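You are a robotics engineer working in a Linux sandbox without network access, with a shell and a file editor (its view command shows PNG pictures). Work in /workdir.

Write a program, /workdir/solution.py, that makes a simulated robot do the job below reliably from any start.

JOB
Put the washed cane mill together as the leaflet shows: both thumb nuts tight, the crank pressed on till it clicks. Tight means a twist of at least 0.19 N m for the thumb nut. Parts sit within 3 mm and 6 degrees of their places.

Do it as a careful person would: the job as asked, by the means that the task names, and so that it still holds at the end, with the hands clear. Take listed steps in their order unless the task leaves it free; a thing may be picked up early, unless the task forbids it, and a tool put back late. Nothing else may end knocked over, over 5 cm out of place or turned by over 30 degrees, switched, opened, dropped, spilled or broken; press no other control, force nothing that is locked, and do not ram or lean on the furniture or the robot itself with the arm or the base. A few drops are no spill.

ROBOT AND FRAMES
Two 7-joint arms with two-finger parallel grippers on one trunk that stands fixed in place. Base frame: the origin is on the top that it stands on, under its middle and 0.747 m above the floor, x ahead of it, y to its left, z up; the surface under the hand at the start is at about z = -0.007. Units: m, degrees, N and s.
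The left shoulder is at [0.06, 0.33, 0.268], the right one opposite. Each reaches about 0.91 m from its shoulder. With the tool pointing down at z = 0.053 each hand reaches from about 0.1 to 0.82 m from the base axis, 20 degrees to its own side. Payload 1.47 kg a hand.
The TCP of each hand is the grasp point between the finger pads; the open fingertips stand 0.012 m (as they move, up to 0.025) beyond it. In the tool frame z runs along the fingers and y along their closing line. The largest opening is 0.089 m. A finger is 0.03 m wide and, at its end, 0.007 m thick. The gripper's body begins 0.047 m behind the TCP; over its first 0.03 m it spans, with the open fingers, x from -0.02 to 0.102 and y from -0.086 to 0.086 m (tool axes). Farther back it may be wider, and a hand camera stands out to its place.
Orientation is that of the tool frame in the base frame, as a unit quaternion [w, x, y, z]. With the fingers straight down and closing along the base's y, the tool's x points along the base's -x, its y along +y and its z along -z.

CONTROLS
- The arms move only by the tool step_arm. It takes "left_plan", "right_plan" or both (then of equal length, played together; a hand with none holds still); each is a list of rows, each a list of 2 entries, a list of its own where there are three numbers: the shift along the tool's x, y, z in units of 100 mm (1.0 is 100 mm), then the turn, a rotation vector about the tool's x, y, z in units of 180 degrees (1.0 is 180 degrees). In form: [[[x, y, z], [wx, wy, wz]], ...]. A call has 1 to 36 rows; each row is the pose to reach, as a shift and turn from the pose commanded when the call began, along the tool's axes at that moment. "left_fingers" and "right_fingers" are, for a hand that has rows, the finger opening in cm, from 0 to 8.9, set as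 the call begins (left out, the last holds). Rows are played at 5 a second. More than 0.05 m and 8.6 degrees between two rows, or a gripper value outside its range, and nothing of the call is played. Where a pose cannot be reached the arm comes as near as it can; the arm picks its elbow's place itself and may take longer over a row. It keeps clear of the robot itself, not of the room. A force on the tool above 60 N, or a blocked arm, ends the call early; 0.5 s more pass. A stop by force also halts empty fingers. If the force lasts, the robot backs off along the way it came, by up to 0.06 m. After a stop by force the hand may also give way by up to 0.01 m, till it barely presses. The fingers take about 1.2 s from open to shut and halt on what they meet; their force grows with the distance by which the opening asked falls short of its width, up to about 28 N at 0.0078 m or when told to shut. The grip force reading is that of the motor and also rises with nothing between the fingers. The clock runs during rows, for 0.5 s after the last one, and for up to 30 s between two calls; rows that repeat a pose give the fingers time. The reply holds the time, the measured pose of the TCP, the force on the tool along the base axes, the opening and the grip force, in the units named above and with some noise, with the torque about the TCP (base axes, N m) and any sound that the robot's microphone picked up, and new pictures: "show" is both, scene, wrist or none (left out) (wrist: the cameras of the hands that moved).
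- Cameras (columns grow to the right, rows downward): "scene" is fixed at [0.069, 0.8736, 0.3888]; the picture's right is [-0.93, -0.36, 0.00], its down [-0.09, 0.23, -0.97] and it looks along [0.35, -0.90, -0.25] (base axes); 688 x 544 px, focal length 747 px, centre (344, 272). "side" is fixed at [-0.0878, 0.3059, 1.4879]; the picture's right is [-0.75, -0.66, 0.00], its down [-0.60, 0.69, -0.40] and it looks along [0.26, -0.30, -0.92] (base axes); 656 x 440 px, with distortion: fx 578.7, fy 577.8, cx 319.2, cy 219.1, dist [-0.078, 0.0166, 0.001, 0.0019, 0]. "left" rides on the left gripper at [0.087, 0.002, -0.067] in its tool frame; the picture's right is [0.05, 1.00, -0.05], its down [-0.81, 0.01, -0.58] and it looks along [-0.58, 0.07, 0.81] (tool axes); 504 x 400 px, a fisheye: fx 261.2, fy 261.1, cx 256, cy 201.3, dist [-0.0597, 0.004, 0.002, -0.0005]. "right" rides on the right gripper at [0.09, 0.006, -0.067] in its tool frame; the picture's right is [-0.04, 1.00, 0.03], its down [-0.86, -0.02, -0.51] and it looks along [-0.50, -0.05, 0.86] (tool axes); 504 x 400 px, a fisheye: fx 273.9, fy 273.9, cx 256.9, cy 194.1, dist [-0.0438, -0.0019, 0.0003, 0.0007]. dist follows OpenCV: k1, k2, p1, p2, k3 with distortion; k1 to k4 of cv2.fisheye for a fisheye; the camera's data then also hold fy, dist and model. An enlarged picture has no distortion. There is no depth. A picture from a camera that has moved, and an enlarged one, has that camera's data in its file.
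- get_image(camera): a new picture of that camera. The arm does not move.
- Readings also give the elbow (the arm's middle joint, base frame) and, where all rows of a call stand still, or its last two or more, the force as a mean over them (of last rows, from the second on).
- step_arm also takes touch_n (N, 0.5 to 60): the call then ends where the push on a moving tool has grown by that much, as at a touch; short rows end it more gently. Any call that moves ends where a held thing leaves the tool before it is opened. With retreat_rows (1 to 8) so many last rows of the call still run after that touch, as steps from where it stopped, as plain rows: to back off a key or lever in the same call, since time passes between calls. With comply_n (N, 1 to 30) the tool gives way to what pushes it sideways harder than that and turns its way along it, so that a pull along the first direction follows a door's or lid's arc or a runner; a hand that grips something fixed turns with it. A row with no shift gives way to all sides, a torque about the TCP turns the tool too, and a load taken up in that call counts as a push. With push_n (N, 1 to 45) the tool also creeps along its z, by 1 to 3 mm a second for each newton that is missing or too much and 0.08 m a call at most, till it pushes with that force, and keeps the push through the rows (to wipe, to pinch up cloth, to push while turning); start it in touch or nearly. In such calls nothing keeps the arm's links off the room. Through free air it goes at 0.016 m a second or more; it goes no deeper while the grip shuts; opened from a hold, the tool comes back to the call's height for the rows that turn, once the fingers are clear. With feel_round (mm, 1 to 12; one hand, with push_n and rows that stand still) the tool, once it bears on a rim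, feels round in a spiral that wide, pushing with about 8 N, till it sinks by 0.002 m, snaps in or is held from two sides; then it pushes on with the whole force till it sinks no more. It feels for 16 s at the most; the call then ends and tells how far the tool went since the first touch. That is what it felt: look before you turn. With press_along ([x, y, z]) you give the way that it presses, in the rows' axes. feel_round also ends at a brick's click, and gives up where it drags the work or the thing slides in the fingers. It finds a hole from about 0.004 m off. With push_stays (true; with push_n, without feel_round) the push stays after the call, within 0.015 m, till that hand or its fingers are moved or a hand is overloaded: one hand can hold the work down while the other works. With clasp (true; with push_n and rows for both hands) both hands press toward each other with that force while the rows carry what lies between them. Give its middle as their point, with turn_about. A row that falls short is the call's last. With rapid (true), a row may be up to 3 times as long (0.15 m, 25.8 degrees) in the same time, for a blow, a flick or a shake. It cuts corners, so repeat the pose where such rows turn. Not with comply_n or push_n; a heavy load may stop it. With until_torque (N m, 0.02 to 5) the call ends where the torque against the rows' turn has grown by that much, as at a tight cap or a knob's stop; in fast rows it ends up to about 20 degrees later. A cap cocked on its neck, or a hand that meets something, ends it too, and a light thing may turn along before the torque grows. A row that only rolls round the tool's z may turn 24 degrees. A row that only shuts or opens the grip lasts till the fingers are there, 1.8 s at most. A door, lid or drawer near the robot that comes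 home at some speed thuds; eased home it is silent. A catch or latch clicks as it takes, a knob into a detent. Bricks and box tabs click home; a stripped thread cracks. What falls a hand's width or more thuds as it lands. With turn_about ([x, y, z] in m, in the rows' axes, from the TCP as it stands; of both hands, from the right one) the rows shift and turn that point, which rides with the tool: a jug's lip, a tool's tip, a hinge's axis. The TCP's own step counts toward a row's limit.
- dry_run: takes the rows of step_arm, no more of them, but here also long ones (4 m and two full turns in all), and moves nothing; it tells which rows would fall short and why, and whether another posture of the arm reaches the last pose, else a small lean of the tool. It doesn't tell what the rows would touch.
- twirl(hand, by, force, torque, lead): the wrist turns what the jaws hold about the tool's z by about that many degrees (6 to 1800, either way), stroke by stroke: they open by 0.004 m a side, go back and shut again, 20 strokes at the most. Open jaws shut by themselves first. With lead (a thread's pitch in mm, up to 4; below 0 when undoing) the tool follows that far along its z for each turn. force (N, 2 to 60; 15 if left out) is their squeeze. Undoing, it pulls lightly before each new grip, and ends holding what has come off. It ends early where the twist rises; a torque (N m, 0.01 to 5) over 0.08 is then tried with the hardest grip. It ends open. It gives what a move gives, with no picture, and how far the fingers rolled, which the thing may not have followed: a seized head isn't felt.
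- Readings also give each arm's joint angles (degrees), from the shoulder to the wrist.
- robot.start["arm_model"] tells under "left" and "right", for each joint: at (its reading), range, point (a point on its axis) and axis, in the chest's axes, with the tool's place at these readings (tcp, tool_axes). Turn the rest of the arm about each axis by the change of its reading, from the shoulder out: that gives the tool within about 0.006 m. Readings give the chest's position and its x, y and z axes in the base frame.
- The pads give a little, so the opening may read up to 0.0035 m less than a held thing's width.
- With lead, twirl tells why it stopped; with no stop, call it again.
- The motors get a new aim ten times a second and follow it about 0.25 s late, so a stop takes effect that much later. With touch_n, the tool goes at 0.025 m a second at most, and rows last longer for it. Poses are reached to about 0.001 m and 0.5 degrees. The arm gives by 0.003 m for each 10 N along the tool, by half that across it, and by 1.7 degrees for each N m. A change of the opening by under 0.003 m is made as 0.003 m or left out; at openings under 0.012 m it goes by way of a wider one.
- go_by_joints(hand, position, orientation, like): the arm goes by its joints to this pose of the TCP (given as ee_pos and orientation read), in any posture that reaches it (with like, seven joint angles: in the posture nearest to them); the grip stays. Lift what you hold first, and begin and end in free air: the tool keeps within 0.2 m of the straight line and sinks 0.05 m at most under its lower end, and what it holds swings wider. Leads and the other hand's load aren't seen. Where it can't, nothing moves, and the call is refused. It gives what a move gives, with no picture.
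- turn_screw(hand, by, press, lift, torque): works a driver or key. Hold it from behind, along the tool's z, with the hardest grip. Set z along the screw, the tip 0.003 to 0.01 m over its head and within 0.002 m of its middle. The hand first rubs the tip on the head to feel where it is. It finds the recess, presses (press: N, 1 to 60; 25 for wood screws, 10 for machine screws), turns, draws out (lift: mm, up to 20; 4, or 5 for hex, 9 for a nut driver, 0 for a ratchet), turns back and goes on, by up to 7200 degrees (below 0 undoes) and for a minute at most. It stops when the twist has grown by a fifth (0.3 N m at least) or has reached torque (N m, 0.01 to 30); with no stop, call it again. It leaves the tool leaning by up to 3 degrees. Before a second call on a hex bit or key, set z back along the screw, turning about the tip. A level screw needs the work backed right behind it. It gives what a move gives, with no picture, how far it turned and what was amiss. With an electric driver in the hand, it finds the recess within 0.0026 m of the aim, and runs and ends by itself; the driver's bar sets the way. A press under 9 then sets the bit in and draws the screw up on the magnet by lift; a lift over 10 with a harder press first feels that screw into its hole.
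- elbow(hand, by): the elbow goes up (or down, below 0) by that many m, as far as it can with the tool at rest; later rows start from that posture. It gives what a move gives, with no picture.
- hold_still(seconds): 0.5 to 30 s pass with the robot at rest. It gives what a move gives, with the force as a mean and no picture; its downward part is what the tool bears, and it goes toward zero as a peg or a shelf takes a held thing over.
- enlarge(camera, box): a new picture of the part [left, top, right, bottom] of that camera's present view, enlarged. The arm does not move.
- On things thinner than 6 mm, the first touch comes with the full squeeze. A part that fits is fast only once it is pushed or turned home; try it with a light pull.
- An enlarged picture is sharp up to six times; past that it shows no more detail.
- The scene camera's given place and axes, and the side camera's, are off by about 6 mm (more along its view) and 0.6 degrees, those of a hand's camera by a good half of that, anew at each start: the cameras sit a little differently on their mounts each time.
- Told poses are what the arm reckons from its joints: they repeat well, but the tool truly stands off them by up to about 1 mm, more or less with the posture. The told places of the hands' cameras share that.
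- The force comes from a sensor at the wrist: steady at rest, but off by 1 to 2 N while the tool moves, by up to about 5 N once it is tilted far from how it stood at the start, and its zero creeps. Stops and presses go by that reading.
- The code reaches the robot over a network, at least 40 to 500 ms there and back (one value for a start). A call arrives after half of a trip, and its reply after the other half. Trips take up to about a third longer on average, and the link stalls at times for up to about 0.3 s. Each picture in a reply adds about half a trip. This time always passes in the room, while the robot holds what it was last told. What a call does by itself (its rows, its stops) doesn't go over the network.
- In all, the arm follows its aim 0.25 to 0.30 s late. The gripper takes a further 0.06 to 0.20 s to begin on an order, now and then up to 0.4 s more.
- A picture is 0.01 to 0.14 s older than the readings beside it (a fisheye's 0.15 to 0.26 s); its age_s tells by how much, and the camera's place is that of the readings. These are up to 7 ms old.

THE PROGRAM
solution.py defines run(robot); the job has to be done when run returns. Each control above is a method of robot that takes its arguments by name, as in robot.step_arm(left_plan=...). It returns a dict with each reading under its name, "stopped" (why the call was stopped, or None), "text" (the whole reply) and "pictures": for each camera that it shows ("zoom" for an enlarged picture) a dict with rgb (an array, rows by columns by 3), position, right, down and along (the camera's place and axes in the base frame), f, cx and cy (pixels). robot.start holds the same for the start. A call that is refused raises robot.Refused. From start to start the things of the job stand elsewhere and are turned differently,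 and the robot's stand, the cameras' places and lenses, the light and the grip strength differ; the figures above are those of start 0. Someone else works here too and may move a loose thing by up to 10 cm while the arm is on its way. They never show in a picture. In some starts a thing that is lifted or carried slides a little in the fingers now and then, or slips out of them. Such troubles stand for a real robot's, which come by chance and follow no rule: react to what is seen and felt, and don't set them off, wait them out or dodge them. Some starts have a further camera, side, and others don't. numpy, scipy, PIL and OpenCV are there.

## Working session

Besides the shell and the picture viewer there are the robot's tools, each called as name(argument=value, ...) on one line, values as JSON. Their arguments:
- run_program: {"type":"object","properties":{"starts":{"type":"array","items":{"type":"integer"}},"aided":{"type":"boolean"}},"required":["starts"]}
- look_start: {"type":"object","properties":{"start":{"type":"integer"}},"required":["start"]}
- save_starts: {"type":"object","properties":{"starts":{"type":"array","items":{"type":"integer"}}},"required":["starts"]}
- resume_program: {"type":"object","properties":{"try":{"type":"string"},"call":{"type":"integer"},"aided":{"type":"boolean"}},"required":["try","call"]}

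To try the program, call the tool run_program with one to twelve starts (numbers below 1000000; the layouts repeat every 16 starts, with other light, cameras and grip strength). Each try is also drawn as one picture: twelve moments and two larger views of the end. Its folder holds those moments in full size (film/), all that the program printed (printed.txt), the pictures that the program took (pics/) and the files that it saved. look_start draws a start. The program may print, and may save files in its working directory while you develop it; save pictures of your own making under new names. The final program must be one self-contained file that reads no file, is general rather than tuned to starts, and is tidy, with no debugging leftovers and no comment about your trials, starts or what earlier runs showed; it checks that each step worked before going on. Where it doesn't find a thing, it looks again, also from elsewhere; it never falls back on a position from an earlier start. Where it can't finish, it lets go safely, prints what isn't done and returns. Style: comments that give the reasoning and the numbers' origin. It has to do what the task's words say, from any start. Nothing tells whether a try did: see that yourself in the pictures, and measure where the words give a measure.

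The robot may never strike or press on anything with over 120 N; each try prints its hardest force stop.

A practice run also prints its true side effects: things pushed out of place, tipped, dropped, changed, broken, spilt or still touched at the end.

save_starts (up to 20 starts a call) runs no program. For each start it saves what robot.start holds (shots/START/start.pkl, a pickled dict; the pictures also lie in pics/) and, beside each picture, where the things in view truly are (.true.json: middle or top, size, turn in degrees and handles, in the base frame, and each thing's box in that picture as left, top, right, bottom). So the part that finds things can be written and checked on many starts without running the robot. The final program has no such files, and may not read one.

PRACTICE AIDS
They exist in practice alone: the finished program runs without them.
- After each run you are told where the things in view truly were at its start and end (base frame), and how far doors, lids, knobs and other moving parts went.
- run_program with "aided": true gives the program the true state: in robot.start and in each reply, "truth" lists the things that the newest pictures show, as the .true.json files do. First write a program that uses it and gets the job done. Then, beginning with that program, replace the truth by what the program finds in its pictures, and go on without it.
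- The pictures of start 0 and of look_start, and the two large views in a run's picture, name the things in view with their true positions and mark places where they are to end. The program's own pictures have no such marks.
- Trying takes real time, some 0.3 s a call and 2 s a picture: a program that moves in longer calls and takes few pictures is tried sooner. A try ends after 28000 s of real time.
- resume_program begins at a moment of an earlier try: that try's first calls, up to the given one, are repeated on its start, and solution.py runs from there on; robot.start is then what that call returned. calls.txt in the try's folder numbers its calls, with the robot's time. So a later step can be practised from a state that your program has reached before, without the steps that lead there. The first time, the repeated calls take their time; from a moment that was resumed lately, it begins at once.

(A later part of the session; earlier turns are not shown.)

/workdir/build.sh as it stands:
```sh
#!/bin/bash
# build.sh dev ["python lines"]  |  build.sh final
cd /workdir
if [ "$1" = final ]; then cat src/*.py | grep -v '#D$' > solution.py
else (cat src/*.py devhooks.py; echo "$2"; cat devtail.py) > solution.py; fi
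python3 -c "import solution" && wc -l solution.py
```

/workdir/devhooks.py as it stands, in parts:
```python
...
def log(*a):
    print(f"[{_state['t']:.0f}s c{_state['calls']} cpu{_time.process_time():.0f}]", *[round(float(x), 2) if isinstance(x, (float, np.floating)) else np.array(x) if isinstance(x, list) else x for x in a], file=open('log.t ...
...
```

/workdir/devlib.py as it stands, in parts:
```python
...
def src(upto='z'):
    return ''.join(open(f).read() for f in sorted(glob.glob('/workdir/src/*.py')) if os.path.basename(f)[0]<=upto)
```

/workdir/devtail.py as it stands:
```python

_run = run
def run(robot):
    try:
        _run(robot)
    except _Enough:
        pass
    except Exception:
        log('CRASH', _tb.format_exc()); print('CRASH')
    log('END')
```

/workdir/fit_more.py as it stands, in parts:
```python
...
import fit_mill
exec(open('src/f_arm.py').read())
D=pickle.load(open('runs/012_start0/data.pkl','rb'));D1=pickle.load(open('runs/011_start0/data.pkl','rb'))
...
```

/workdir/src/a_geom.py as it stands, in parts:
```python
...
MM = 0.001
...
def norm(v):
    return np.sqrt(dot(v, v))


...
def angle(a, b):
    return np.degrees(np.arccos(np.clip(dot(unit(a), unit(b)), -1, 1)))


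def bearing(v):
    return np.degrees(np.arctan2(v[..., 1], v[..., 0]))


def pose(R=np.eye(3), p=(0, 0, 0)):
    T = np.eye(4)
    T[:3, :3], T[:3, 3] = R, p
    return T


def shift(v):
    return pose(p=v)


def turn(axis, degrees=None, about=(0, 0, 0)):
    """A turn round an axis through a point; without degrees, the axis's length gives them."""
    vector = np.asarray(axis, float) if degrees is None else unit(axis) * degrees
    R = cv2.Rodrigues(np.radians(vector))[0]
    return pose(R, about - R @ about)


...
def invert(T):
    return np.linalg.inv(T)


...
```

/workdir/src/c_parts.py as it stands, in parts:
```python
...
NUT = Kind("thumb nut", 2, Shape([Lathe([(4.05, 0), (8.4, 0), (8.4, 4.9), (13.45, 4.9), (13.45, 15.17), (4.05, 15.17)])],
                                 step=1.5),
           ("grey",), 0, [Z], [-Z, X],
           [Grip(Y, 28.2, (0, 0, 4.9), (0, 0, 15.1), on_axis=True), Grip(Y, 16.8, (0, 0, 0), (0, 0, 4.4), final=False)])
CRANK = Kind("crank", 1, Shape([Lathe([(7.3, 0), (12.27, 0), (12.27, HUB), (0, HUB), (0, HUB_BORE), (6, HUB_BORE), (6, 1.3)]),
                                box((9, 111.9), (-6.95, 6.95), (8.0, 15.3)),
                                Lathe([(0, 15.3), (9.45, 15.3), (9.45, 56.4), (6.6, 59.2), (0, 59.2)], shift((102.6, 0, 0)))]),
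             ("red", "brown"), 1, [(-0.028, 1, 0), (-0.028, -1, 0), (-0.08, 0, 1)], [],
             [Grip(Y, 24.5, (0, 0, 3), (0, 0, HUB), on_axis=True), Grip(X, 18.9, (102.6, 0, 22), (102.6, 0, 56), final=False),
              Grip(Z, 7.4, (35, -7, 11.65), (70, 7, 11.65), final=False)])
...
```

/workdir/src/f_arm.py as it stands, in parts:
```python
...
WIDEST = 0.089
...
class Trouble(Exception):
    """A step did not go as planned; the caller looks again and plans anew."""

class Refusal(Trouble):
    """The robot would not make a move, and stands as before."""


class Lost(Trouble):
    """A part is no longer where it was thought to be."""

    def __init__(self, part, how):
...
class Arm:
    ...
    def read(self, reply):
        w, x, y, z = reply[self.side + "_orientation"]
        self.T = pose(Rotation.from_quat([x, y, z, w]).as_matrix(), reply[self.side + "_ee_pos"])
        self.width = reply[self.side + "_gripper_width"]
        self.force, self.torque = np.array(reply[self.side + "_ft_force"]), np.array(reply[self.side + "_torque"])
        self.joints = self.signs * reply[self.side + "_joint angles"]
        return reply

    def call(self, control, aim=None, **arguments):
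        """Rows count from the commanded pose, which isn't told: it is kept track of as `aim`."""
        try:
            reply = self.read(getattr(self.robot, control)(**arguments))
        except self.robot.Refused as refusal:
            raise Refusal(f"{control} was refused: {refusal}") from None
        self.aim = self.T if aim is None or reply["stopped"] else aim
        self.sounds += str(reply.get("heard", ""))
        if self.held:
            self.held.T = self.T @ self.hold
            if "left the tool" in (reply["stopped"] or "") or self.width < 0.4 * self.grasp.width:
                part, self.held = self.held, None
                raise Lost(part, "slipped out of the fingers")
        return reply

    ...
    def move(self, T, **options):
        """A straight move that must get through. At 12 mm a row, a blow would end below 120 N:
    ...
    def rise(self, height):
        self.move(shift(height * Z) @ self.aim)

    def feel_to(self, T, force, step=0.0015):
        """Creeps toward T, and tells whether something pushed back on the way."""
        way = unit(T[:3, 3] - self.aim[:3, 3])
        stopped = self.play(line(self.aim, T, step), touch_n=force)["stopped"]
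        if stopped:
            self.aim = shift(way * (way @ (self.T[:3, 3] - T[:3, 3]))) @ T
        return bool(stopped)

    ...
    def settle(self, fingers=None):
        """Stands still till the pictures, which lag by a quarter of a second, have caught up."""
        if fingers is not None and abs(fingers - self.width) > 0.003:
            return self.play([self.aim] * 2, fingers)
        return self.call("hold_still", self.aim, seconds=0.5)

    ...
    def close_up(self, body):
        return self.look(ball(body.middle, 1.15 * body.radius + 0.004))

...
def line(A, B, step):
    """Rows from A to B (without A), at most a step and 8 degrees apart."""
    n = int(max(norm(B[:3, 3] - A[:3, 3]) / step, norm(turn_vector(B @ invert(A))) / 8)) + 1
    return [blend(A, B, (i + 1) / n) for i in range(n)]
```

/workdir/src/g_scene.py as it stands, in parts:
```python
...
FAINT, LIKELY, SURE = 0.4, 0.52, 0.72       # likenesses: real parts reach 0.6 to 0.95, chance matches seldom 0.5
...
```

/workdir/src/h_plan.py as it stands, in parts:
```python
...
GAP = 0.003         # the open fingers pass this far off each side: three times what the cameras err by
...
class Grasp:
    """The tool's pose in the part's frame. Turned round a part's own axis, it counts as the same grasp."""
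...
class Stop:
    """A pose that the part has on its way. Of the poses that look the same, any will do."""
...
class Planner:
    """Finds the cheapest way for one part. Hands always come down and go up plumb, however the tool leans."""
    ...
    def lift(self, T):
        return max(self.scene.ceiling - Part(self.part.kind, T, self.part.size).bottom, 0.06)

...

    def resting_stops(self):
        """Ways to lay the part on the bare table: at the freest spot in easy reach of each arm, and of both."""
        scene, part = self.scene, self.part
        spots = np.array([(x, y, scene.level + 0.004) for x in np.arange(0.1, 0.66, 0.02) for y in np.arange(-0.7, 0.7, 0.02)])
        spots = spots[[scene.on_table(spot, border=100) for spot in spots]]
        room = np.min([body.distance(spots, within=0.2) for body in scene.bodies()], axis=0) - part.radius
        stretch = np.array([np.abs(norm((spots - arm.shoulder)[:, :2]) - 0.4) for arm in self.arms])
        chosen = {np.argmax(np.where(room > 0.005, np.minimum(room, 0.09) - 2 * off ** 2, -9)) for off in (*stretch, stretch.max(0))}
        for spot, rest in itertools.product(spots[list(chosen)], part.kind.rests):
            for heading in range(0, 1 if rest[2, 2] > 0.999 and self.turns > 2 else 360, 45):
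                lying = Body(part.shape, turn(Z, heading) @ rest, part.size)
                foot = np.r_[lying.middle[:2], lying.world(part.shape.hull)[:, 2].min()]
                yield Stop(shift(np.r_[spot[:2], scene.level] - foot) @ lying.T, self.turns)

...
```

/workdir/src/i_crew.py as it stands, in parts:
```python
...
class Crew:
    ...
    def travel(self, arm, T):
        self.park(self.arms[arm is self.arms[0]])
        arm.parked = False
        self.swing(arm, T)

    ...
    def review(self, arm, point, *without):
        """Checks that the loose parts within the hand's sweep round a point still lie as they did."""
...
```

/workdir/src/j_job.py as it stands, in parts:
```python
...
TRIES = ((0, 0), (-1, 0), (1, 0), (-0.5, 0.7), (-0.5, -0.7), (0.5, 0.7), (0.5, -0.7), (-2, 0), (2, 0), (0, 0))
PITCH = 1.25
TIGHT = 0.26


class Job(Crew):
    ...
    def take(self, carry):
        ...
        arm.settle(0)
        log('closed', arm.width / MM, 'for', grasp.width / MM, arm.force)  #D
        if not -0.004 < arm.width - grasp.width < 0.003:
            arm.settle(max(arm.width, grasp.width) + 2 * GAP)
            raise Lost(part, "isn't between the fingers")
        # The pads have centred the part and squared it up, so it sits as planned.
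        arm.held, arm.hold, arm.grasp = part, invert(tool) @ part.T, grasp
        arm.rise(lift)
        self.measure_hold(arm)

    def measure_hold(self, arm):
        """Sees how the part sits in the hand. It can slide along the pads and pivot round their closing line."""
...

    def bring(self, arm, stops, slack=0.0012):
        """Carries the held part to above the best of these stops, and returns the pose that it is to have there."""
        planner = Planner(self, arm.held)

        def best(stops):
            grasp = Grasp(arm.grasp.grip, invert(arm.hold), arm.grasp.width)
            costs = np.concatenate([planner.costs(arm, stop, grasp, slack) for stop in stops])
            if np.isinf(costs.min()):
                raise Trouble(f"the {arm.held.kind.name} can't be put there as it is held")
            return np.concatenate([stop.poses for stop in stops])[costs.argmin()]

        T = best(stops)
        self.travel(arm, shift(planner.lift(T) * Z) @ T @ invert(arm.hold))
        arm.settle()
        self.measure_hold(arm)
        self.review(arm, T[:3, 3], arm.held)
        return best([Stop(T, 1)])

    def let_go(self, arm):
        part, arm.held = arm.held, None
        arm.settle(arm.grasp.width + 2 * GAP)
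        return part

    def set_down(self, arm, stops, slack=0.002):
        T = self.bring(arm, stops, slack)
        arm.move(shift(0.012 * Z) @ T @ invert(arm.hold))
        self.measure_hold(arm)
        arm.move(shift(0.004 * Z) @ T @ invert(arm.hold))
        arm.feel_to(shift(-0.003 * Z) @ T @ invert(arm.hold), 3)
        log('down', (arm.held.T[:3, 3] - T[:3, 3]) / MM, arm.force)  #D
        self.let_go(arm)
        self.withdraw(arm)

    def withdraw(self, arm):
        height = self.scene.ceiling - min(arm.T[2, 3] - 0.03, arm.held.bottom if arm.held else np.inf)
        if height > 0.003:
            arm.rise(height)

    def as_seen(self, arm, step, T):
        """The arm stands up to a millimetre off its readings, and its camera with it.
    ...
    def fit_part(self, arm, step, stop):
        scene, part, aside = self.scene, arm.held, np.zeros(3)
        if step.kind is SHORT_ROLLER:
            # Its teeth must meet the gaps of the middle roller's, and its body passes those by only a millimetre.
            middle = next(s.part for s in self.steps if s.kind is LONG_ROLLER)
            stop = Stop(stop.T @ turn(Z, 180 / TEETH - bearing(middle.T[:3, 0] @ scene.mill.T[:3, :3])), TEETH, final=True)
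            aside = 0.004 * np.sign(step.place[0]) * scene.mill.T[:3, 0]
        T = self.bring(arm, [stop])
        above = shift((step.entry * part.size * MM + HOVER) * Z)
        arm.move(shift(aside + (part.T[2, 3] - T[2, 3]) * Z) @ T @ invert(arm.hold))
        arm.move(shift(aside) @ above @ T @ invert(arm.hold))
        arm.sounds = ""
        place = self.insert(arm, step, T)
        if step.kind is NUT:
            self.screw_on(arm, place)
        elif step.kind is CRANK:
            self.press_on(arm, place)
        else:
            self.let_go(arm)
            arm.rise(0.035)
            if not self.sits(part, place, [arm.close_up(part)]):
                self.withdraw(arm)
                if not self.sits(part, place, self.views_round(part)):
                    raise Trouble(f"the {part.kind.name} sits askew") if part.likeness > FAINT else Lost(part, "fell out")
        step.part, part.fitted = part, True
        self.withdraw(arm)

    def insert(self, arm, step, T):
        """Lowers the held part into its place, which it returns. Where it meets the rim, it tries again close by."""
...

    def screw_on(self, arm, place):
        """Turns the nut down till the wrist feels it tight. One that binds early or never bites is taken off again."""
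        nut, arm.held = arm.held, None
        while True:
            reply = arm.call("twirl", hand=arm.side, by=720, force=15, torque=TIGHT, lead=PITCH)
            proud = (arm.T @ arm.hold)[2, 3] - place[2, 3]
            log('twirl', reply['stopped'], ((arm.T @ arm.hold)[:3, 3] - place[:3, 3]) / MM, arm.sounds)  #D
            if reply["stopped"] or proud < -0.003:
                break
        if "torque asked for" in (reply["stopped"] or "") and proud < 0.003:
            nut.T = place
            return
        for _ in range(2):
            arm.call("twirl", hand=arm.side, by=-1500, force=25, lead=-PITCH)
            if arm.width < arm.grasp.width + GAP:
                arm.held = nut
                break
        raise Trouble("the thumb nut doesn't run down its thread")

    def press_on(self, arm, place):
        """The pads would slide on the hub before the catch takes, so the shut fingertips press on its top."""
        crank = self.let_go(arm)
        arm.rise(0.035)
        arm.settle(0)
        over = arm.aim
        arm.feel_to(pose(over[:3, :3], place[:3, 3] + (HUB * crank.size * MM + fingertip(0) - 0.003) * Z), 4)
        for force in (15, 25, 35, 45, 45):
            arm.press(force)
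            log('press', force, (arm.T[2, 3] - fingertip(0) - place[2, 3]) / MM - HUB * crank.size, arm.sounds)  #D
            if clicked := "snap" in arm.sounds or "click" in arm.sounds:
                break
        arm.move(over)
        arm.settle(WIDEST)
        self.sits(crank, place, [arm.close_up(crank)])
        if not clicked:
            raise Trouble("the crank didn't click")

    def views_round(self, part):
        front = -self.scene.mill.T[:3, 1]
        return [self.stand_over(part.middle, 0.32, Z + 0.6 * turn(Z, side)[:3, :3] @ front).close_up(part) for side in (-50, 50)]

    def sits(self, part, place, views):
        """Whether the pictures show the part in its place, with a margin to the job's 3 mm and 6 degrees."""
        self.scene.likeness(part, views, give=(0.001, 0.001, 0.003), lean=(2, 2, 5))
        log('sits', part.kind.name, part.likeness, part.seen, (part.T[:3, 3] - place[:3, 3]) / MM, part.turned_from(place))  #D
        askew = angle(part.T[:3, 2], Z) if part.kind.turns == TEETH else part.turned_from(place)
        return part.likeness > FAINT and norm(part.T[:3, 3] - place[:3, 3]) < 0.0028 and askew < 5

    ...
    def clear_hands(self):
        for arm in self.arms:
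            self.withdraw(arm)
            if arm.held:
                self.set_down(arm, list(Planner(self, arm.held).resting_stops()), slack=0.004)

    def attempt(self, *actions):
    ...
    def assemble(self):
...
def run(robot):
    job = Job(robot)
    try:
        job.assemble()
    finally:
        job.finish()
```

```bash
cd /workdir && python3 - <<'EOF'
import re
def sub(f,a,b):
    s=open(f).read(); assert s.count(a)==1,(f,a,s.count(a)); open(f,'w').write(s.replace(a,b))
sub('src/f_arm.py','''        self.sounds += str(reply.get("heard", ""))
''','''        self.sounds += " ".join(line for line in reply["text"].splitlines() if line.startswith("heard"))
''')
sub('src/h_plan.py','def resting_stops(self):','def resting_stops(self, rests=None):')
sub('src/h_plan.py','itertools.product(spots[list(chosen)], part.kind.rests)','itertools.product(spots[list(chosen)], rests or part.kind.rests)')
J='src/j_job.py'
sub(J,'''PITCH = 1.25
TIGHT = 0.26
''','''PITCH = 1.25        # mm: the studs are M8
TIGHT = 0.32        # N m: the 0.19 asked for, and twice the 0.06 by which the wrist's reading scatters in a grip
''')
sub(J,'''    def bring(self, arm, stops, slack=0.0012):
        """Carries the held part to above the best of these stops, and returns the pose that it is to have there."""
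        planner = Planner(self, arm.held)

        def best(stops):
            grasp = Grasp(arm.grasp.grip, invert(arm.hold), arm.grasp.width)
            costs = np.concatenate([planner.costs(arm, stop, grasp, slack) for stop in stops])
            if np.isinf(costs.min()):
                raise Trouble(f"the {arm.held.kind.name} can't be put there as it is held")
            return np.concatenate([stop.poses for stop in stops])[costs.argmin()]

        T = best(stops)
        self.travel(arm, shift(planner.lift(T) * Z) @ T @ invert(arm.hold))
        arm.settle()
        self.measure_hold(arm)
        self.review(arm, T[:3, 3], arm.held)
        return best([Stop(T, 1)])
''','''    def best_pose(self, arm, stops, slack=0.0012):
        """Which of these stops' poses suits the held part best, as it sits in the fingers now."""
        planner, grasp = Planner(self, arm.held), Grasp(arm.grasp.grip, invert(arm.hold), arm.grasp.width)
        costs = np.concatenate([planner.costs(arm, stop, grasp, slack) for stop in stops])
        if np.isinf(costs.min()):
            raise Refusal(f"the {arm.held.kind.name} can't be put there as it is held")
        return np.concatenate([stop.poses for stop in stops])[costs.argmin()]

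    def bring(self, arm, stops, slack=0.0012):
        """Carries the held part to above the best of these stops, and returns the pose that it is to have there."""
        T = self.best_pose(arm, stops, slack)
        self.travel(arm, shift(Planner(self, arm.held).lift(T) * Z) @ T @ invert(arm.hold))
        arm.settle()
        self.measure_hold(arm)
        self.review(arm, T[:3, 3], arm.held)
        return self.best_pose(arm, [Stop(T, 1)], slack)
''')
sub(J,'''        arm.feel_to(shift(-0.003 * Z) @ T @ invert(arm.hold), 3)
''','''        if not arm.feel_to(shift(-0.008 * Z) @ T @ invert(arm.hold), 3):
            raise Trouble(f"nothing bears the {arm.held.kind.name}")
''')
sub(J,'''            self.measure_hold(arm)
            place, across = self.as_seen(arm, step, T), arm.T[:3, 1]
''','''            self.measure_hold(arm)
            place, across = self.as_seen(arm, step, self.best_pose(arm, [Stop(T, 1)], 0.002)), arm.T[:3, 1]
''')
s=open(J).read()
a=s.index('    def screw_on'); b=s.index('    def press_on')
s=s[:a]+'''    def screw_on(self, arm, place):
        """Turns the nut down till the wrist feels it tight. One that binds early or never bites is taken off again."""
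        nut, arm.held = arm.held, None
        if norm(arm.hold[:2, 3]) > 0.001 or angle(arm.hold[:3, 2], -Z) > 2:
            # It has shifted in the fingers, but the wrist has to turn round the stud.
            arm.settle(arm.grasp.width + 2 * GAP)
            arm.hold = invert(arm.grasp.T)
            tool = pose(place[:3, :3], nut.T[:3, 3]) @ arm.grasp.T
            arm.move(turn(Z, bearing(arm.T[:3, 0]) - bearing(tool[:3, 0]), tool[:3, 3]) @ tool)
        set_on, rolled = arm.aim, 0
        while True:
            reply = arm.call("twirl", hand=arm.side, by=720, force=15, torque=TIGHT, lead=PITCH)
            rolled, proud = rolled + reply["fingers rolled"], (arm.T @ arm.hold)[2, 3] - place[2, 3]
            log('twirl', reply['stopped'], rolled, ((arm.T @ arm.hold)[:3, 3] - place[:3, 3]) / MM, arm.sounds)  #D
            if reply["stopped"] or proud < -0.003 or rolled > 3600:
                break
        if "torque asked for" in (reply["stopped"] or "") and proud < 0.003:
            nut.T = place
            return
        for _ in range(int(rolled // 720) + 2):
            arm.call("twirl", hand=arm.side, by=-720, force=25, lead=-PITCH)
            log('undo', arm.width, (arm.T[2, 3] - set_on[2, 3]) / MM)  #D
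            if arm.width < arm.grasp.width + GAP:
                arm.held = nut
                raise Trouble("the thumb nut didn't run down its thread")
        raise Stuck("a thumb nut neither gets tight nor comes off")

'''+s[b:]
s=s.replace("        set_on, rolled = arm.aim, 0\n","        set_on = arm.aim  #D\n        rolled = 0\n")
open(J,'w').write(s)
sub('src/f_arm.py','''class Refusal(Trouble):
    """The robot would not make a move, and stands as before."""
''','''class Refusal(Trouble):
    """A move could not be begun: the robot stands as before."""


class Stuck(Exception):
    """Going on would take force."""
''')
sub(J,'''        if step.kind is NUT:
            self.screw_on(arm, place)
        elif step.kind is CRANK:
            self.press_on(arm, place)
        else:
            self.let_go(arm)
            arm.rise(0.035)
            if not self.sits(part, place, [arm.close_up(part)]):
                self.withdraw(arm)
                if not self.sits(part, place, self.views_round(part)):
                    raise Trouble(f"the {part.kind.name} sits askew") if part.likeness > FAINT else Lost(part, "fell out")
''','''        if step.kind is NUT:
            self.screw_on(arm, place)
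        elif step.kind is CRANK:
            self.press_on(arm, place)
        else:
            self.let_go(arm)
        arm.rise(0.035)
        if not self.sits(part, place, [arm.close_up(part)]):
            self.withdraw(arm)
            if not self.sits(part, place, self.views_round(part)):
                raise Trouble(f"the {part.kind.name} sits askew") if part.likeness > FAINT else Lost(part, "fell out")
''')
sub(J,'''        arm.settle(WIDEST)
        self.sits(crank, place, [arm.close_up(crank)])
''','''        arm.settle(WIDEST)
''')
sub(J,'''            if arm.held:
                self.set_down(arm, list(Planner(self, arm.held).resting_stops()), slack=0.004)
''','''            if part := arm.held:
                try:
                    self.set_down(arm, list(Planner(self, part).resting_stops()), slack=0.004)
                except Refusal:
                    # It can't be laid flat as it is held, so it is lowered as it hangs.
                    self.set_down(arm, list(Planner(self, part).resting_stops([pose(part.T[:3, :3])])), slack=0.004)
''')
sub(J,'''        job.assemble()
    finally:''','''        job.assemble()
    except Stuck as reason:
        print("Stopped:", reason)
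    finally:''')
EOF
sed -n '/def fit_part/,/def insert/p' src/j_job.py
```

```text
    def fit_part(self, arm, step, stop):
        scene, part, aside = self.scene, arm.held, np.zeros(3)
        if step.kind is SHORT_ROLLER:
            # Its teeth must meet the gaps of the middle roller's, and its body passes those by only a millimetre.
            middle = next(s.part for s in self.steps if s.kind is LONG_ROLLER)
            stop = Stop(stop.T @ turn(Z, 180 / TEETH - bearing(middle.T[:3, 0] @ scene.mill.T[:3, :3])), TEETH, final=True)
            aside = 0.004 * np.sign(step.place[0]) * scene.mill.T[:3, 0]
        T = self.bring(arm, [stop])
        above = shift((step.entry * part.size * MM + HOVER) * Z)
        arm.move(shift(aside + (part.T[2, 3] - T[2, 3]) * Z) @ T @ invert(arm.hold))
        arm.move(shift(aside) @ above @ T @ invert(arm.hold))
        arm.sounds = ""
        place = self.insert(arm, step, T)
        if step.kind is NUT:
            self.screw_on(arm, place)
        elif step.kind is CRANK:
            self.press_on(arm, place)
        else:
            self.let_go(arm)
        arm.rise(0.035)
        if not self.sits(part, place, [arm.close_up(part)]):
            self.withdraw(arm)
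            if not self.sits(part, place, self.views_round(part)):
                raise Trouble(f"the {part.kind.name} sits askew") if part.likeness > FAINT else Lost(part, "fell out")
        step.part, part.fitted = part, True
        self.withdraw(arm)

    def insert(self, arm, step, T):
```

```bash
cd /workdir && cat > ed.py <<'EOF'
def sub(f,a,b):
    f='/workdir/src/'+f+'.py' if '/' not in f else f
    s=open(f).read(); assert s.count(a)==1,(f,a,s.count(a)); open(f,'w').write(s.replace(a,b))
def between(f,a,b,new):
    f='/workdir/src/'+f+'.py'
    s=open(f).read(); i=s.index(a); j=s.index(b,i); open(f,'w').write(s[:i]+new+s[j:])
EOF
python3 - <<'EOF'
import sys; sys.path.insert(0,'/workdir')
from ed import *
sub('j_job','''            self.let_go(arm)
        arm.rise(0.035)
        if not self.sits(part, place, [arm.close_up(part)]):
            self.withdraw(arm)
            if not self.sits(part, place, self.views_round(part)):
                raise Trouble(f"the {part.kind.name} sits askew") if part.likeness > FAINT else Lost(part, "fell out")
''','''            self.let_go(arm)
            arm.rise(0.035)
            if not self.sits(part, place, [arm.close_up(part)]):
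                self.withdraw(arm)
                if not self.sits(part, place, self.views_round(part)):
                    raise Trouble(f"the {part.kind.name} sits askew") if part.likeness > FAINT else Lost(part, "fell out")
''')
sub('j_job','''        arm.settle(WIDEST)
''','''        arm.settle(WIDEST)
        self.sits(crank, place, [arm.close_up(crank)])
''')
EOF
cd /workdir; ./build.sh dev; free -m
```

```text
1884 solution.py
               total        used        free      shared  buff/cache   available
Mem:            3983         399        3505          13         308        3584
Swap:              0           0           0
```

run_program(starts=[0,1,2,3,4,5,6,7], aided=true)

```text
start 0: the program ran to its end; ended at 990 s after 780 calls; force stops 0; side effects: none; picture: runs/022_start0/film.png
truly, at the start (base frame, m): short-axle roller middle [0.48, -0.138, 0.051], turned -14.0 degrees; long-axle roller middle [0.346, 0.36, 0.063], turned -150.0 degrees; short-axle roller middle [0.139, -0.002, 0.051], turned -66.0 degrees; flanged bush middle [0.22, -0.025, 0.003], turned -8.0 degrees; flanged bush middle [0.244, -0.084, 0.003], turned -116.0 degrees; flanged bush middle [0.543, -0.065, 0.003], turned 47.0 degrees; flanged bush middle [0.424, -0.05, 0.003], turned -96.0 degrees; flanged bush middle [0.48, 0.319, 0.003], turned 169.0 degrees; flanged bush middle [0.585, 0.104, 0.003], turned 61.0 degrees; mill top plate middle [0.201, -0.431, 0.014], turned -91.0 degrees; feed plate middle [0.333, -0.521, 0.035], turned -94.0 degrees; juice chute middle [0.407, -0.664, 0.002], turned -176.0 degrees; tasting cup middle [0.444, -0.415, 0.008], turned -5.0 degrees; juice strainer middle [0.276, -0.66, 0.002], turned -48.0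 degrees; thumb nut middle [0.351, -0.389, 0.006], turned -127.0 degrees; thumb nut middle [0.429, -0.552, 0.001], turned -20.0 degrees
truly, at the end (base frame, m): short-axle roller middle [0.34, -0.083, 0.092], turned -3.0 degrees; long-axle roller middle [0.331, -0.139, 0.104], turned 151.0 degrees; short-axle roller middle [0.322, -0.193, 0.092], turned -106.0 degrees; flanged bush middle [0.22, -0.025, 0.003], turned -8.0 degrees; flanged bush middle [0.322, -0.193, 0.04], turned -126.0 degrees; flanged bush middle [0.331, -0.139, 0.04], turned 36.0 degrees; flanged bush middle [0.339, -0.083, 0.04], turned -59.0 degrees; flanged bush middle [0.495, 0.372, 0.005], turned -171.0 degrees; flanged bush middle [0.161, 0.119, 0.003], turned 15.0 degrees; mill top plate middle [0.201, -0.431, 0.014], turned -91.0 degrees; feed plate middle [0.291, -0.103, 0.064], turned -99.0 degrees; juice chute middle [0.253, -0.185, 0.038], turned -99.0 degrees; tasting cup middle [0.217, -0.178, 0.012], turned 165.0 degrees; juice strainer middle [0.217, -0.179, 0.027], turned 105.0 degrees; thumb nut middle [0.351, -0.389, 0.006], turned -127.0 degrees; thumb nut middle [0.429, -0.552, 0.001], turned -20.0 degrees
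Setback: the bush can't be put there as it is held
Setback: the bush can't be put there as it is held
Setback: the bush can't be put there as it is held
Setback: the bush can't be put there as it is held
Setback: the bush can't be put there as it is held
Setback: the bush slipped out of the fingers
Setback: the cup slipped out of the fingers
Setback: the cup slipped out of the fingers
Setback: the strainer slipped out of the fingers
Setback: the top plate isn't where it was seen
Setback: the fingers can't get at the top plate
Setback: the fingers can't get at the top plate
Setback: the fingers can't get at the top plate
Setback: the fingers can't get at the top plate
Setback: the fingers can't get at the top plate
Setback: the fingers can't get at the top plate
Setback: the fingers can't get at the top plate
Setback: the fingers can't get at the top plate
Setback: the fingers can't get at the top plate
Setback: the fingers can't get at the top plate
Not done: top plate on the posts
Not done: bush in the top plate (middle)
Not done: bush in the top plate (left)
Not done: bush in the top plate (right)
Not done: thumb nut tight on its stud (left)
Not done: thumb nut tight on its stud (right)
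Not done: crank clicked onto the long axle

start 1: the program ran to its end; ended at 1058 s after 854 calls; force stops 0; side effects: none; picture: runs/022_start1/film.png
truly, at the start (base frame, m): short-axle roller middle [0.089, 0.13, 0.053], turned 12.0 degrees; long-axle roller middle [0.219, 0.014, 0.075], turned -109.0 degrees; short-axle roller middle [0.289, 0.553, 0.053], turned -75.0 degrees; flanged bush middle [0.191, 0.316, 0.006], turned 132.0 degrees; flanged bush middle [0.547, 0.375, 0.006], turned 175.0 degrees; flanged bush middle [0.42, 0.178, 0.006], turned -106.0 degrees; flanged bush middle [0.236, 0.309, 0.006], turned -1.0 degrees; flanged bush middle [0.547, 0.487, 0.006], turned -101.0 degrees; flanged bush middle [0.513, 0.005, 0.006], turned -169.0 degrees; mill top plate middle [0.236, -0.216, 0.017], turned -100.0 degrees; feed plate middle [0.368, -0.256, 0.037], turned -91.0 degrees; juice chute middle [0.319, -0.145, 0.011], turned -81.0 degrees; tasting cup middle [0.105, -0.15, 0.012], turned -45.0 degrees; juice strainer middle [0.434, -0.3, 0.01], turned 173.0 degrees; thumb nut middle [0.229, 0.18, 0.004], turned 131.0 degrees; thumb nut middle [0.3, -0.39, 0.004], turned 163.0 degrees
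truly, at the end (base frame, m): short-axle roller middle [0.334, 0.033, 0.092], turned 28.0 degrees; long-axle roller middle [0.34, 0.086, 0.104], turned -78.0 degrees; short-axle roller middle [0.345, 0.139, 0.092], turned -152.0 degrees; flanged bush middle [0.191, 0.316, 0.006], turned 132.0 degrees; flanged bush middle [0.34, 0.086, 0.042], turned 139.0 degrees; flanged bush middle [0.334, 0.033, 0.042], turned -126.0 degrees; flanged bush middle [0.236, 0.309, 0.006], turned -1.0 degrees; flanged bush middle [0.436, -0.069, 0.006], turned -151.0 degrees; flanged bush middle [0.345, 0.139, 0.042], turned -142.0 degrees; mill top plate middle [0.236, -0.216, 0.017], turned -100.0 degrees; feed plate middle [0.368, -0.256, 0.037], turned -91.0 degrees; juice chute middle [0.319, -0.145, 0.011], turned -81.0 degrees; tasting cup middle [0.105, -0.15, 0.012], turned -45.0 degrees; juice strainer middle [0.434, -0.3, 0.01], turned 173.0 degrees; thumb nut middle [0.229, 0.18, 0.004], turned 131.0 degrees; thumb nut middle [0.3, -0.39, 0.004], turned 163.0 degrees
Setback: the bush can't be put there as it is held
Setback: the bush won't go in
Setback: the bush won't go in
Setback: the bush won't go in
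Setback: the bush won't go in
Setback: the bush won't go in
Setback: the bush isn't where it was seen
Setback: the fingers can't get at the feed plate
Setback: the fingers can't get at the feed plate
Setback: the fingers can't get at the feed plate
Setback: the fingers can't get at the feed plate
Setback: the fingers can't get at the feed plate
Setback: the fingers can't get at the feed plate
Setback: the fingers can't get at the feed plate
Setback: the fingers can't get at the feed plate
Setback: the fingers can't get at the feed plate
Setback: the fingers can't get at the feed plate
Not done: feed plate in the wide slot
Not done: cup in its seat
Not done: strainer on the cup
Not done: chute in the small slot
Not done: top plate on the posts
Not done: bush in the top plate (middle)
Not done: bush in the top plate (left)
Not done: bush in the top plate (right)
Not done: thumb nut tight on its stud (left)
Not done: thumb nut tight on its stud (right)
Not done: crank clicked onto the long axle

start 2: the program ran to its end; ended at 780 s after 608 calls; force stops 0; side effects: none; picture: runs/022_start2/film.png
truly, at the start (base frame, m): short-axle roller middle [0.458, 0.131, 0.054], turned 17.0 degrees; long-axle roller middle [0.145, 0.492, 0.066], turned 164.0 degrees; short-axle roller middle [0.426, 0.671, 0.025], turned -174.0 degrees; flanged bush middle [0.53, 0.291, 0.007], turned 176.0 degrees; flanged bush middle [0.571, 0.348, 0.007], turned 29.0 degrees; flanged bush middle [0.321, 0.394, 0.013], turned -143.0 degrees; flanged bush middle [0.452, 0.28, 0.007], turned 107.0 degrees; flanged bush middle [0.493, 0.345, 0.007], turned 115.0 degrees; flanged bush middle [0.195, 0.17, 0.007], turned -81.0 degrees; mill top plate middle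 [0.273, -0.123, 0.018], turned -85.0 degrees; feed plate middle [0.377, -0.21, 0.038], turned -76.0 degrees; juice chute middle [0.182, -0.109, 0.006], turned 123.0 degrees; tasting cup middle [0.459, -0.39, 0.013], turned 72.0 degrees; juice strainer middle [0.347, -0.366, 0.006], turned -2.0 degrees; thumb nut middle [0.381, 0.048, 0.006], turned 158.0 degrees; thumb nut middle [0.431, 0.205, 0.005], turned 84.0 degrees
truly, at the end (base frame, m): short-axle roller middle [0.458, 0.131, 0.054], turned 17.0 degrees; long-axle roller middle [0.145, 0.492, 0.066], turned 164.0 degrees; short-axle roller middle [0.426, 0.671, 0.025], turned -174.0 degrees; flanged bush middle [0.338, 0.161, 0.043], turned 144.0 degrees; flanged bush middle [0.221, 0.68, 0.007], turned 89.0 degrees; flanged bush middle [0.321, 0.394, 0.013], turned -143.0 degrees; flanged bush middle [0.452, 0.28, 0.007], turned 107.0 degrees; flanged bush middle [0.493, 0.345, 0.007], turned 115.0 degrees; flanged bush middle [0.2, 0.0, 0.007], turned -102.0 degrees; mill top plate middle [0.273, -0.123, 0.018], turned -85.0 degrees; feed plate middle [0.377, -0.21, 0.038], turned -76.0 degrees; juice chute middle [0.182, -0.109, 0.006], turned 123.0 degrees; tasting cup middle [0.459, -0.39, 0.013], turned 72.0 degrees; juice strainer middle [0.347, -0.366, 0.006], turned -2.0 degrees; thumb nut middle [0.381, 0.048, 0.006], turned 158.0 degrees; thumb nut middle [0.431, 0.205, 0.005], turned 84.0 degrees
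Setback: the arm fell short of its aim
Setback: the bush can't be put there as it is held
Setback: the arm fell short of its aim
Setback: the arm fell short of its aim
Setback: the arm fell short of its aim
Setback: the arm fell short of its aim
Setback: the arm fell short of its aim
Setback: the arm fell short of its aim
Setback: the arm fell short of its aim
Setback: the arm fell short of its aim
Setback: the arm fell short of its aim
Not done: bush in the base (left)
Not done: bush in the base (right)
Not done: long-axle roller in its bush (middle)
Not done: short-axle roller in its bush (left)
Not done: short-axle roller in its bush (right)
Not done: feed plate in the wide slot
Not done: cup in its seat
Not done: strainer on the cup
Not done: chute in the small slot
Not done: top plate on the posts
Not done: bush in the top plate (middle)
Not done: bush in the top plate (left)
Not done: bush in the top plate (right)
Not done: thumb nut tight on its stud (left)
Not done: thumb nut tight on its stud (right)
Not done: crank clicked onto the long axle

start 3: the program ran to its end; ended at 372 s after 266 calls; force stops 0; side effects: none; picture: runs/022_start3/film.png
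truly, at the start (base frame, m): short-axle roller middle [0.547, 0.215, 0.052], turned -10.0 degrees; long-axle roller middle [0.239, 0.037, 0.067], turned 90.0 degrees; short-axle roller middle [0.447, 0.437, 0.052], turned -29.0 degrees; flanged bush middle [0.164, 0.49, 0.005], turned -30.0 degrees; flanged bush middle [0.525, 0.328, 0.005], turned -123.0 degrees; flanged bush middle [0.266, 0.11, 0.005], turned 33.0 degrees; flanged bush middle [0.358, 0.564, 0.005], turned 12.0 degrees; flanged bush middle [0.24, 0.221, 0.005], turned -148.0 degrees; flanged bush middle [0.169, 0.411, 0.005], turned 164.0 degrees; mill top plate middle [0.286, -0.186, 0.016], turned -85.0 degrees; feed plate middle [0.421, -0.269, 0.036], turned -92.0 degrees; juice chute middle [0.451, 0.037, 0.005], turned -139.0 degrees; tasting cup middle [0.531, 0.111, 0.011], turned 140.0 degrees; juice strainer middle [0.356, -0.295, 0.01], turned -104.0 degrees; thumb nut middle [0.108, -0.148, 0.003], turned 172.0 degrees; thumb nut middle [0.484, -0.146, 0.003], turned -8.0 degrees
truly, at the end (base frame, m): short-axle roller middle [0.547, 0.215, 0.052], turned -10.0 degrees; long-axle roller middle [0.239, 0.037, 0.067], turned 90.0 degrees; short-axle roller middle [0.447, 0.437, 0.052], turned -29.0 degrees; flanged bush middle [0.164, 0.49, 0.005], turned -30.0 degrees; flanged bush middle [0.34, 0.097, 0.041], turned -157.0 degrees; flanged bush middle [0.266, 0.11, 0.005], turned 33.0 degrees; flanged bush middle [0.358, 0.564, 0.005], turned 12.0 degrees; flanged bush middle [0.24, 0.221, 0.005], turned -148.0 degrees; flanged bush middle [0.169, 0.411, 0.005], turned 164.0 degrees; mill top plate middle [0.286, -0.186, 0.016], turned -85.0 degrees; feed plate middle [0.421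, -0.269, 0.036], turned -92.0 degrees; juice chute middle [0.451, 0.037, 0.005], turned -139.0 degrees; tasting cup middle [0.531, 0.111, 0.011], turned 140.0 degrees; juice strainer middle [0.356, -0.295, 0.01], turned -104.0 degrees; thumb nut middle [0.108, -0.148, 0.003], turned 172.0 degrees; thumb nut middle [0.484, -0.146, 0.003], turned -8.0 degrees
Setback: the arm finds no way there
Setback: the arm finds no way there
Setback: the arm finds no way there
Setback: the arm finds no way there
Setback: the arm finds no way there
Setback: the arm finds no way there
Setback: the arm finds no way there
Setback: the arm finds no way there
Setback: the arm finds no way there
Setback: the arm finds no way there
Not done: bush in the base (left)
Not done: bush in the base (right)
Not done: long-axle roller in its bush (middle)
Not done: short-axle roller in its bush (left)
Not done: short-axle roller in its bush (right)
Not done: feed plate in the wide slot
Not done: cup in its seat
Not done: strainer on the cup
Not done: chute in the small slot
Not done: top plate on the posts
Not done: bush in the top plate (middle)
Not done: bush in the top plate (left)
Not done: bush in the top plate (right)
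Not done: thumb nut tight on its stud (left)
Not done: thumb nut tight on its stud (right)
Not done: crank clicked onto the long axle

start 4: the program ran to its end; ended at 968 s after 536 calls; force stops 0; side effects: none; picture: runs/022_start4/film.png
truly, at the start (base frame, m): short-axle roller middle [0.301, 0.263, 0.049], turned -180.0 degrees; long-axle roller middle [0.181, 0.257, 0.061], turned 127.0 degrees; short-axle roller middle [0.532, 0.645, 0.049], turned -122.0 degrees; flanged bush middle [0.627, 0.253, 0.001], turned 54.0 degrees; flanged bush middle [0.546, 0.292, 0.001], turned 71.0 degrees; flanged bush middle [0.48, 0.201, 0.001], turned 176.0 degrees; flanged bush middle [0.247, 0.52, 0.001], turned -90.0 degrees; flanged bush middle [0.3, 0.653, 0.001], turned -4.0 degrees; flanged bush middle [0.343, 0.452, 0.007], turned -30.0 degrees; mill top plate middle [0.208, -0.101, 0.013], turned -89.0 degrees; feed plate middle [0.376, -0.193, 0.033], turned -99.0 degrees; juice chute middle [0.439, 0.072, 0.001], turned -168.0 degrees; tasting cup middle [0.292, -0.109, 0.013], turned 96.0 degrees; juice strainer middle [0.228, -0.354, 0.001], turned 160.0 degrees; thumb nut middle [0.469, 0.127, -0.001], turned 80.0 degrees; thumb nut middle [0.373, -0.373, -0.001], turned 176.0 degrees
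truly, at the end (base frame, m): short-axle roller middle [0.345, 0.124, 0.091], turned 152.0 degrees; long-axle roller middle [0.359, 0.177, 0.102], turned 113.0 degrees; short-axle roller middle [0.373, 0.23, 0.089], turned 178.0 degrees; flanged bush middle [0.359, 0.177, 0.038], turned 41.0 degrees; flanged bush middle [0.373, 0.23, 0.038], turned 120.0 degrees; flanged bush middle [0.12, 0.001, 0.001], turned -152.0 degrees; flanged bush middle [0.247, 0.52, 0.001], turned -90.0 degrees; flanged bush middle [0.3, 0.653, 0.001], turned -4.0 degrees; flanged bush middle [0.345, 0.124, 0.039], turned -120.0 degrees; mill top plate middle [0.358, 0.178, 0.13], turned -105.0 degrees; feed plate middle [0.322, 0.215, 0.062], turned -105.0 degrees; juice chute middle [0.278, 0.139, 0.036], turned -105.0 degrees; tasting cup middle [0.243, 0.149, 0.011], turned -169.0 degrees; juice strainer middle [0.243, 0.148, 0.026], turned -79.0 degrees; thumb nut middle [0.469, 0.127, -0.001], turned 80.0 degrees; thumb nut middle [0.373, -0.373, -0.001], turned 176.0 degrees
Setback: the arm fell short of its aim
Setback: the arm finds no way there
Setback: the fingers can't get at the bush
Setback: the fingers can't get at the bush
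Setback: the fingers can't get at the bush
Setback: the fingers can't get at the bush
Setback: the fingers can't get at the bush
Setback: the fingers can't get at the bush
Setback: the fingers can't get at the bush
Setback: the fingers can't get at the bush
Setback: the fingers can't get at the bush
Setback: the fingers can't get at the bush
Not done: bush in the top plate (middle)
Not done: bush in the top plate (left)
Not done: bush in the top plate (right)
Not done: thumb nut tight on its stud (left)
Not done: thumb nut tight on its stud (right)
Not done: crank clicked onto the long axle

start 5: the program ran to its end; ended at 1611 s after 1221 calls; force stops 0; side effects: none; picture: runs/022_start5/film.png
truly, at the start (base frame, m): short-axle roller middle [0.487, -0.039, 0.049], turned 24.0 degrees; long-axle roller middle [0.111, 0.202, 0.062], turned 25.0 degrees; short-axle roller middle [0.461, 0.068, 0.049], turned 90.0 degrees; flanged bush middle [0.578, 0.008, 0.0], turned 73.0 degrees; flanged bush middle [0.35, 0.18, 0.006], turned -63.0 degrees; flanged bush middle [0.508, 0.291, 0.004], turned 73.0 degrees; flanged bush middle [0.535, 0.365, 0.0], turned -76.0 degrees; flanged bush middle [0.448, 0.368, 0.0], turned -162.0 degrees; flanged bush middle [0.185, 0.008, 0.0], turned 96.0 degrees; mill top plate middle [0.242, -0.338, 0.012], turned -96.0 degrees; feed plate middle [0.361, -0.427, 0.033], turned -100.0 degrees; juice chute middle [0.364, -0.61, 0.0], turned 154.0 degrees; tasting cup middle [0.108, -0.114, 0.006], turned 51.0 degrees; juice strainer middle [0.2, -0.536, 0.0], turned -62.0 degrees; thumb nut middle [0.046, -0.184, -0.002], turned 147.0 degrees; thumb nut middle [0.322, -0.379, 0.004], turned 153.0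 degrees
truly, at the end (base frame, m): 
Setback: the bush won't go in
Setback: the bush slipped out of the fingers
Setback: the bush slipped out of the fingers
Setback: the bush slipped out of the fingers
Setback: the bush won't go in
Setback: the bush won't go in
Setback: the bush won't go in
Setback: the bush won't go in
Setback: the bush won't go in
Setback: the bush won't go in
Setback: the bush won't go in
Setback: the bush won't go in
Setback: the bush won't go in
Not done: bush in the base (left)
Not done: bush in the base (right)
Not done: long-axle roller in its bush (middle)
Not done: short-axle roller in its bush (left)
Not done: short-axle roller in its bush (right)
Not done: feed plate in the wide slot
Not done: cup in its seat
Not done: strainer on the cup
Not done: chute in the small slot
Not done: top plate on the posts
Not done: bush in the top plate (middle)
Not done: bush in the top plate (left)
Not done: bush in the top plate (right)
Not done: thumb nut tight on its stud (left)
Not done: thumb nut tight on its stud (right)
Not done: crank clicked onto the long axle

start 6: the program ran to its end; ended at 813 s after 586 calls; force stops 0; side effects: none; picture: runs/022_start6/film.png
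truly, at the start (base frame, m): short-axle roller middle [0.301, 0.418, 0.06], turned 80.0 degrees; long-axle roller middle [0.293, 0.258, 0.072], turned -170.0 degrees; short-axle roller middle [0.076, 0.104, 0.055], turned 95.0 degrees; flanged bush middle [0.221, 0.252, 0.014], turned 26.0 degrees; flanged bush middle [0.15, 0.105, 0.008], turned -55.0 degrees; flanged bush middle [0.536, 0.346, 0.008], turned -35.0 degrees; flanged bush middle [0.301, 0.534, 0.008], turned 88.0 degrees; flanged bush middle [0.224, 0.108, 0.008], turned 114.0 degrees; flanged bush middle [0.52, 0.152, 0.008], turned 64.0 degrees; mill top plate middle [0.235, -0.268, 0.019], turned -91.0 degrees; feed plate middle [0.384, -0.291, 0.039], turned -87.0 degrees; juice chute middle [0.42, -0.495, 0.007], turned 74.0 degrees; tasting cup middle [0.376, -0.005, 0.014], turned 112.0 degrees; juice strainer middle [0.302, -0.51, 0.007], turned 176.0 degrees; thumb nut middle [0.426, -0.104, 0.006], turned -57.0 degrees; thumb nut middle [0.15, -0.15, 0.006], turned 125.0 degrees
truly, at the end (base frame, m): short-axle roller middle [0.301, 0.418, 0.06], turned 80.0 degrees; long-axle roller middle [0.293, 0.258, 0.072], turned -170.0 degrees; short-axle roller middle [0.076, 0.104, 0.055], turned 95.0 degrees; flanged bush middle [0.221, 0.252, 0.014], turned 26.0 degrees; flanged bush middle [0.15, 0.105, 0.008], turned -55.0 degrees; flanged bush middle [0.303, 0.045, 0.044], turned -64.0 degrees; flanged bush middle [0.301, 0.534, 0.008], turned 88.0 degrees; flanged bush middle [0.224, 0.108, 0.008], turned 114.0 degrees; flanged bush middle [0.119, 0.001, 0.008], turned 90.0 degrees; mill top plate middle [0.235, -0.268, 0.019], turned -91.0 degrees; feed plate middle [0.384,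 -0.291, 0.039], turned -87.0 degrees; juice chute middle [0.42, -0.495, 0.007], turned 74.0 degrees; tasting cup middle [0.376, -0.005, 0.014], turned 112.0 degrees; juice strainer middle [0.302, -0.51, 0.007], turned 176.0 degrees; thumb nut middle [0.426, -0.104, 0.006], turned -57.0 degrees; thumb nut middle [0.15, -0.15, 0.006], turned 125.0 degrees
Setback: the bush can't be put there as it is held
Setback: the bush can't be put there as it is held
Setback: the bush can't be put there as it is held
Setback: the bush can't be put there as it is held
Setback: the bush can't be put there as it is held
Setback: the bush can't be put there as it is held
Setback: the bush can't be put there as it is held
Setback: the bush can't be put there as it is held
Setback: the bush can't be put there as it is held
Setback: the bush slipped out of the fingers
Not done: bush in the base (left)
Not done: bush in the base (right)
Not done: long-axle roller in its bush (middle)
Not done: short-axle roller in its bush (left)
Not done: short-axle roller in its bush (right)
Not done: feed plate in the wide slot
Not done: cup in its seat
Not done: strainer on the cup
Not done: chute in the small slot
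Not done: top plate on the posts
Not done: bush in the top plate (middle)
Not done: bush in the top plate (left)
Not done: bush in the top plate (right)
Not done: thumb nut tight on its stud (left)
Not done: thumb nut tight on its stud (right)
Not done: crank clicked onto the long axle

start 7: the program ran to its end; ended at 664 s after 442 calls; force stops 0; side effects: none; picture: runs/022_start7/film.png
truly, at the start (base frame, m): short-axle roller middle [0.427, 0.397, 0.054], turned 168.0 degrees; long-axle roller middle [0.196, 0.067, 0.065], turned 28.0 degrees; short-axle roller middle [0.081, 0.449, 0.054], turned 19.0 degrees; flanged bush middle [0.107, 0.202, 0.008], turned -47.0 degrees; flanged bush middle [0.483, 0.215, 0.008], turned -132.0 degrees; flanged bush middle [0.353, 0.094, 0.008], turned -144.0 degrees; flanged bush middle [0.5, 0.12, 0.008], turned 164.0 degrees; flanged bush middle [0.207, 0.14, 0.008], turned 4.0 degrees; flanged bush middle [0.289, 0.235, 0.013], turned 102.0 degrees; mill top plate middle [0.193, -0.287, 0.019], turned -99.0 degrees; feed plate middle [0.311, -0.358, 0.038], turned -97.0 degrees; juice chute middle [0.267, -0.31, 0.013], turned 69.0 degrees; tasting cup middle [0.315, -0.23, 0.019], turned 161.0 degrees; juice strainer middle [0.379, -0.38, 0.01], turned -150.0 degrees; thumb nut middle [0.174, -0.126, 0.006], turned 65.0 degrees; thumb nut middle [0.117, 0.021, 0.006], turned -19.0 degrees
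truly, at the end (base frame, m): short-axle roller middle [0.289, 0.056, 0.093], turned 125.0 degrees; long-axle roller middle [0.281, 0.001, 0.104], turned 16.0 degrees; short-axle roller middle [0.277, -0.051, 0.093], turned -114.0 degrees; flanged bush middle [0.107, 0.202, 0.008], turned -47.0 degrees; flanged bush middle [0.282, 0.001, 0.043], turned -155.0 degrees; flanged bush middle [0.353, 0.094, 0.008], turned -144.0 degrees; flanged bush middle [0.289, 0.055, 0.043], turned 129.0 degrees; flanged bush middle [0.207, 0.14, 0.008], turned 4.0 degrees; flanged bush middle [0.276, -0.051, 0.043], turned 39.0 degrees; mill top plate middle [0.282, 0.001, 0.132], turned -96.0 degrees; feed plate middle [0.243, 0.032, 0.066], turned -96.0 degrees; juice chute middle [0.211, -0.046, 0.041], turned -96.0 degrees; tasting cup middle [0.177, -0.042, 0.017], turned -83.0 degrees; juice strainer middle [0.177, -0.041, 0.031], turned 51.0 degrees; thumb nut middle [0.174, -0.126, 0.006], turned 65.0 degrees; thumb nut middle [0.117, 0.021, 0.006], turned -19.0 degrees
Setback: the fingers can't get at the bush
Setback: the fingers can't get at the bush
Setback: the fingers can't get at the bush
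Setback: the fingers can't get at the bush
Setback: the fingers can't get at the bush
Setback: the fingers can't get at the bush
Setback: the fingers can't get at the bush
Setback: the fingers can't get at the bush
Setback: the fingers can't get at the bush
Setback: the fingers can't get at the bush
Not done: bush in the top plate (middle)
Not done: bush in the top plate (left)
Not done: bush in the top plate (right)
Not done: thumb nut tight on its stud (left)
Not done: thumb nut tight on its stud (right)
Not done: crank clicked onto the long axle
```

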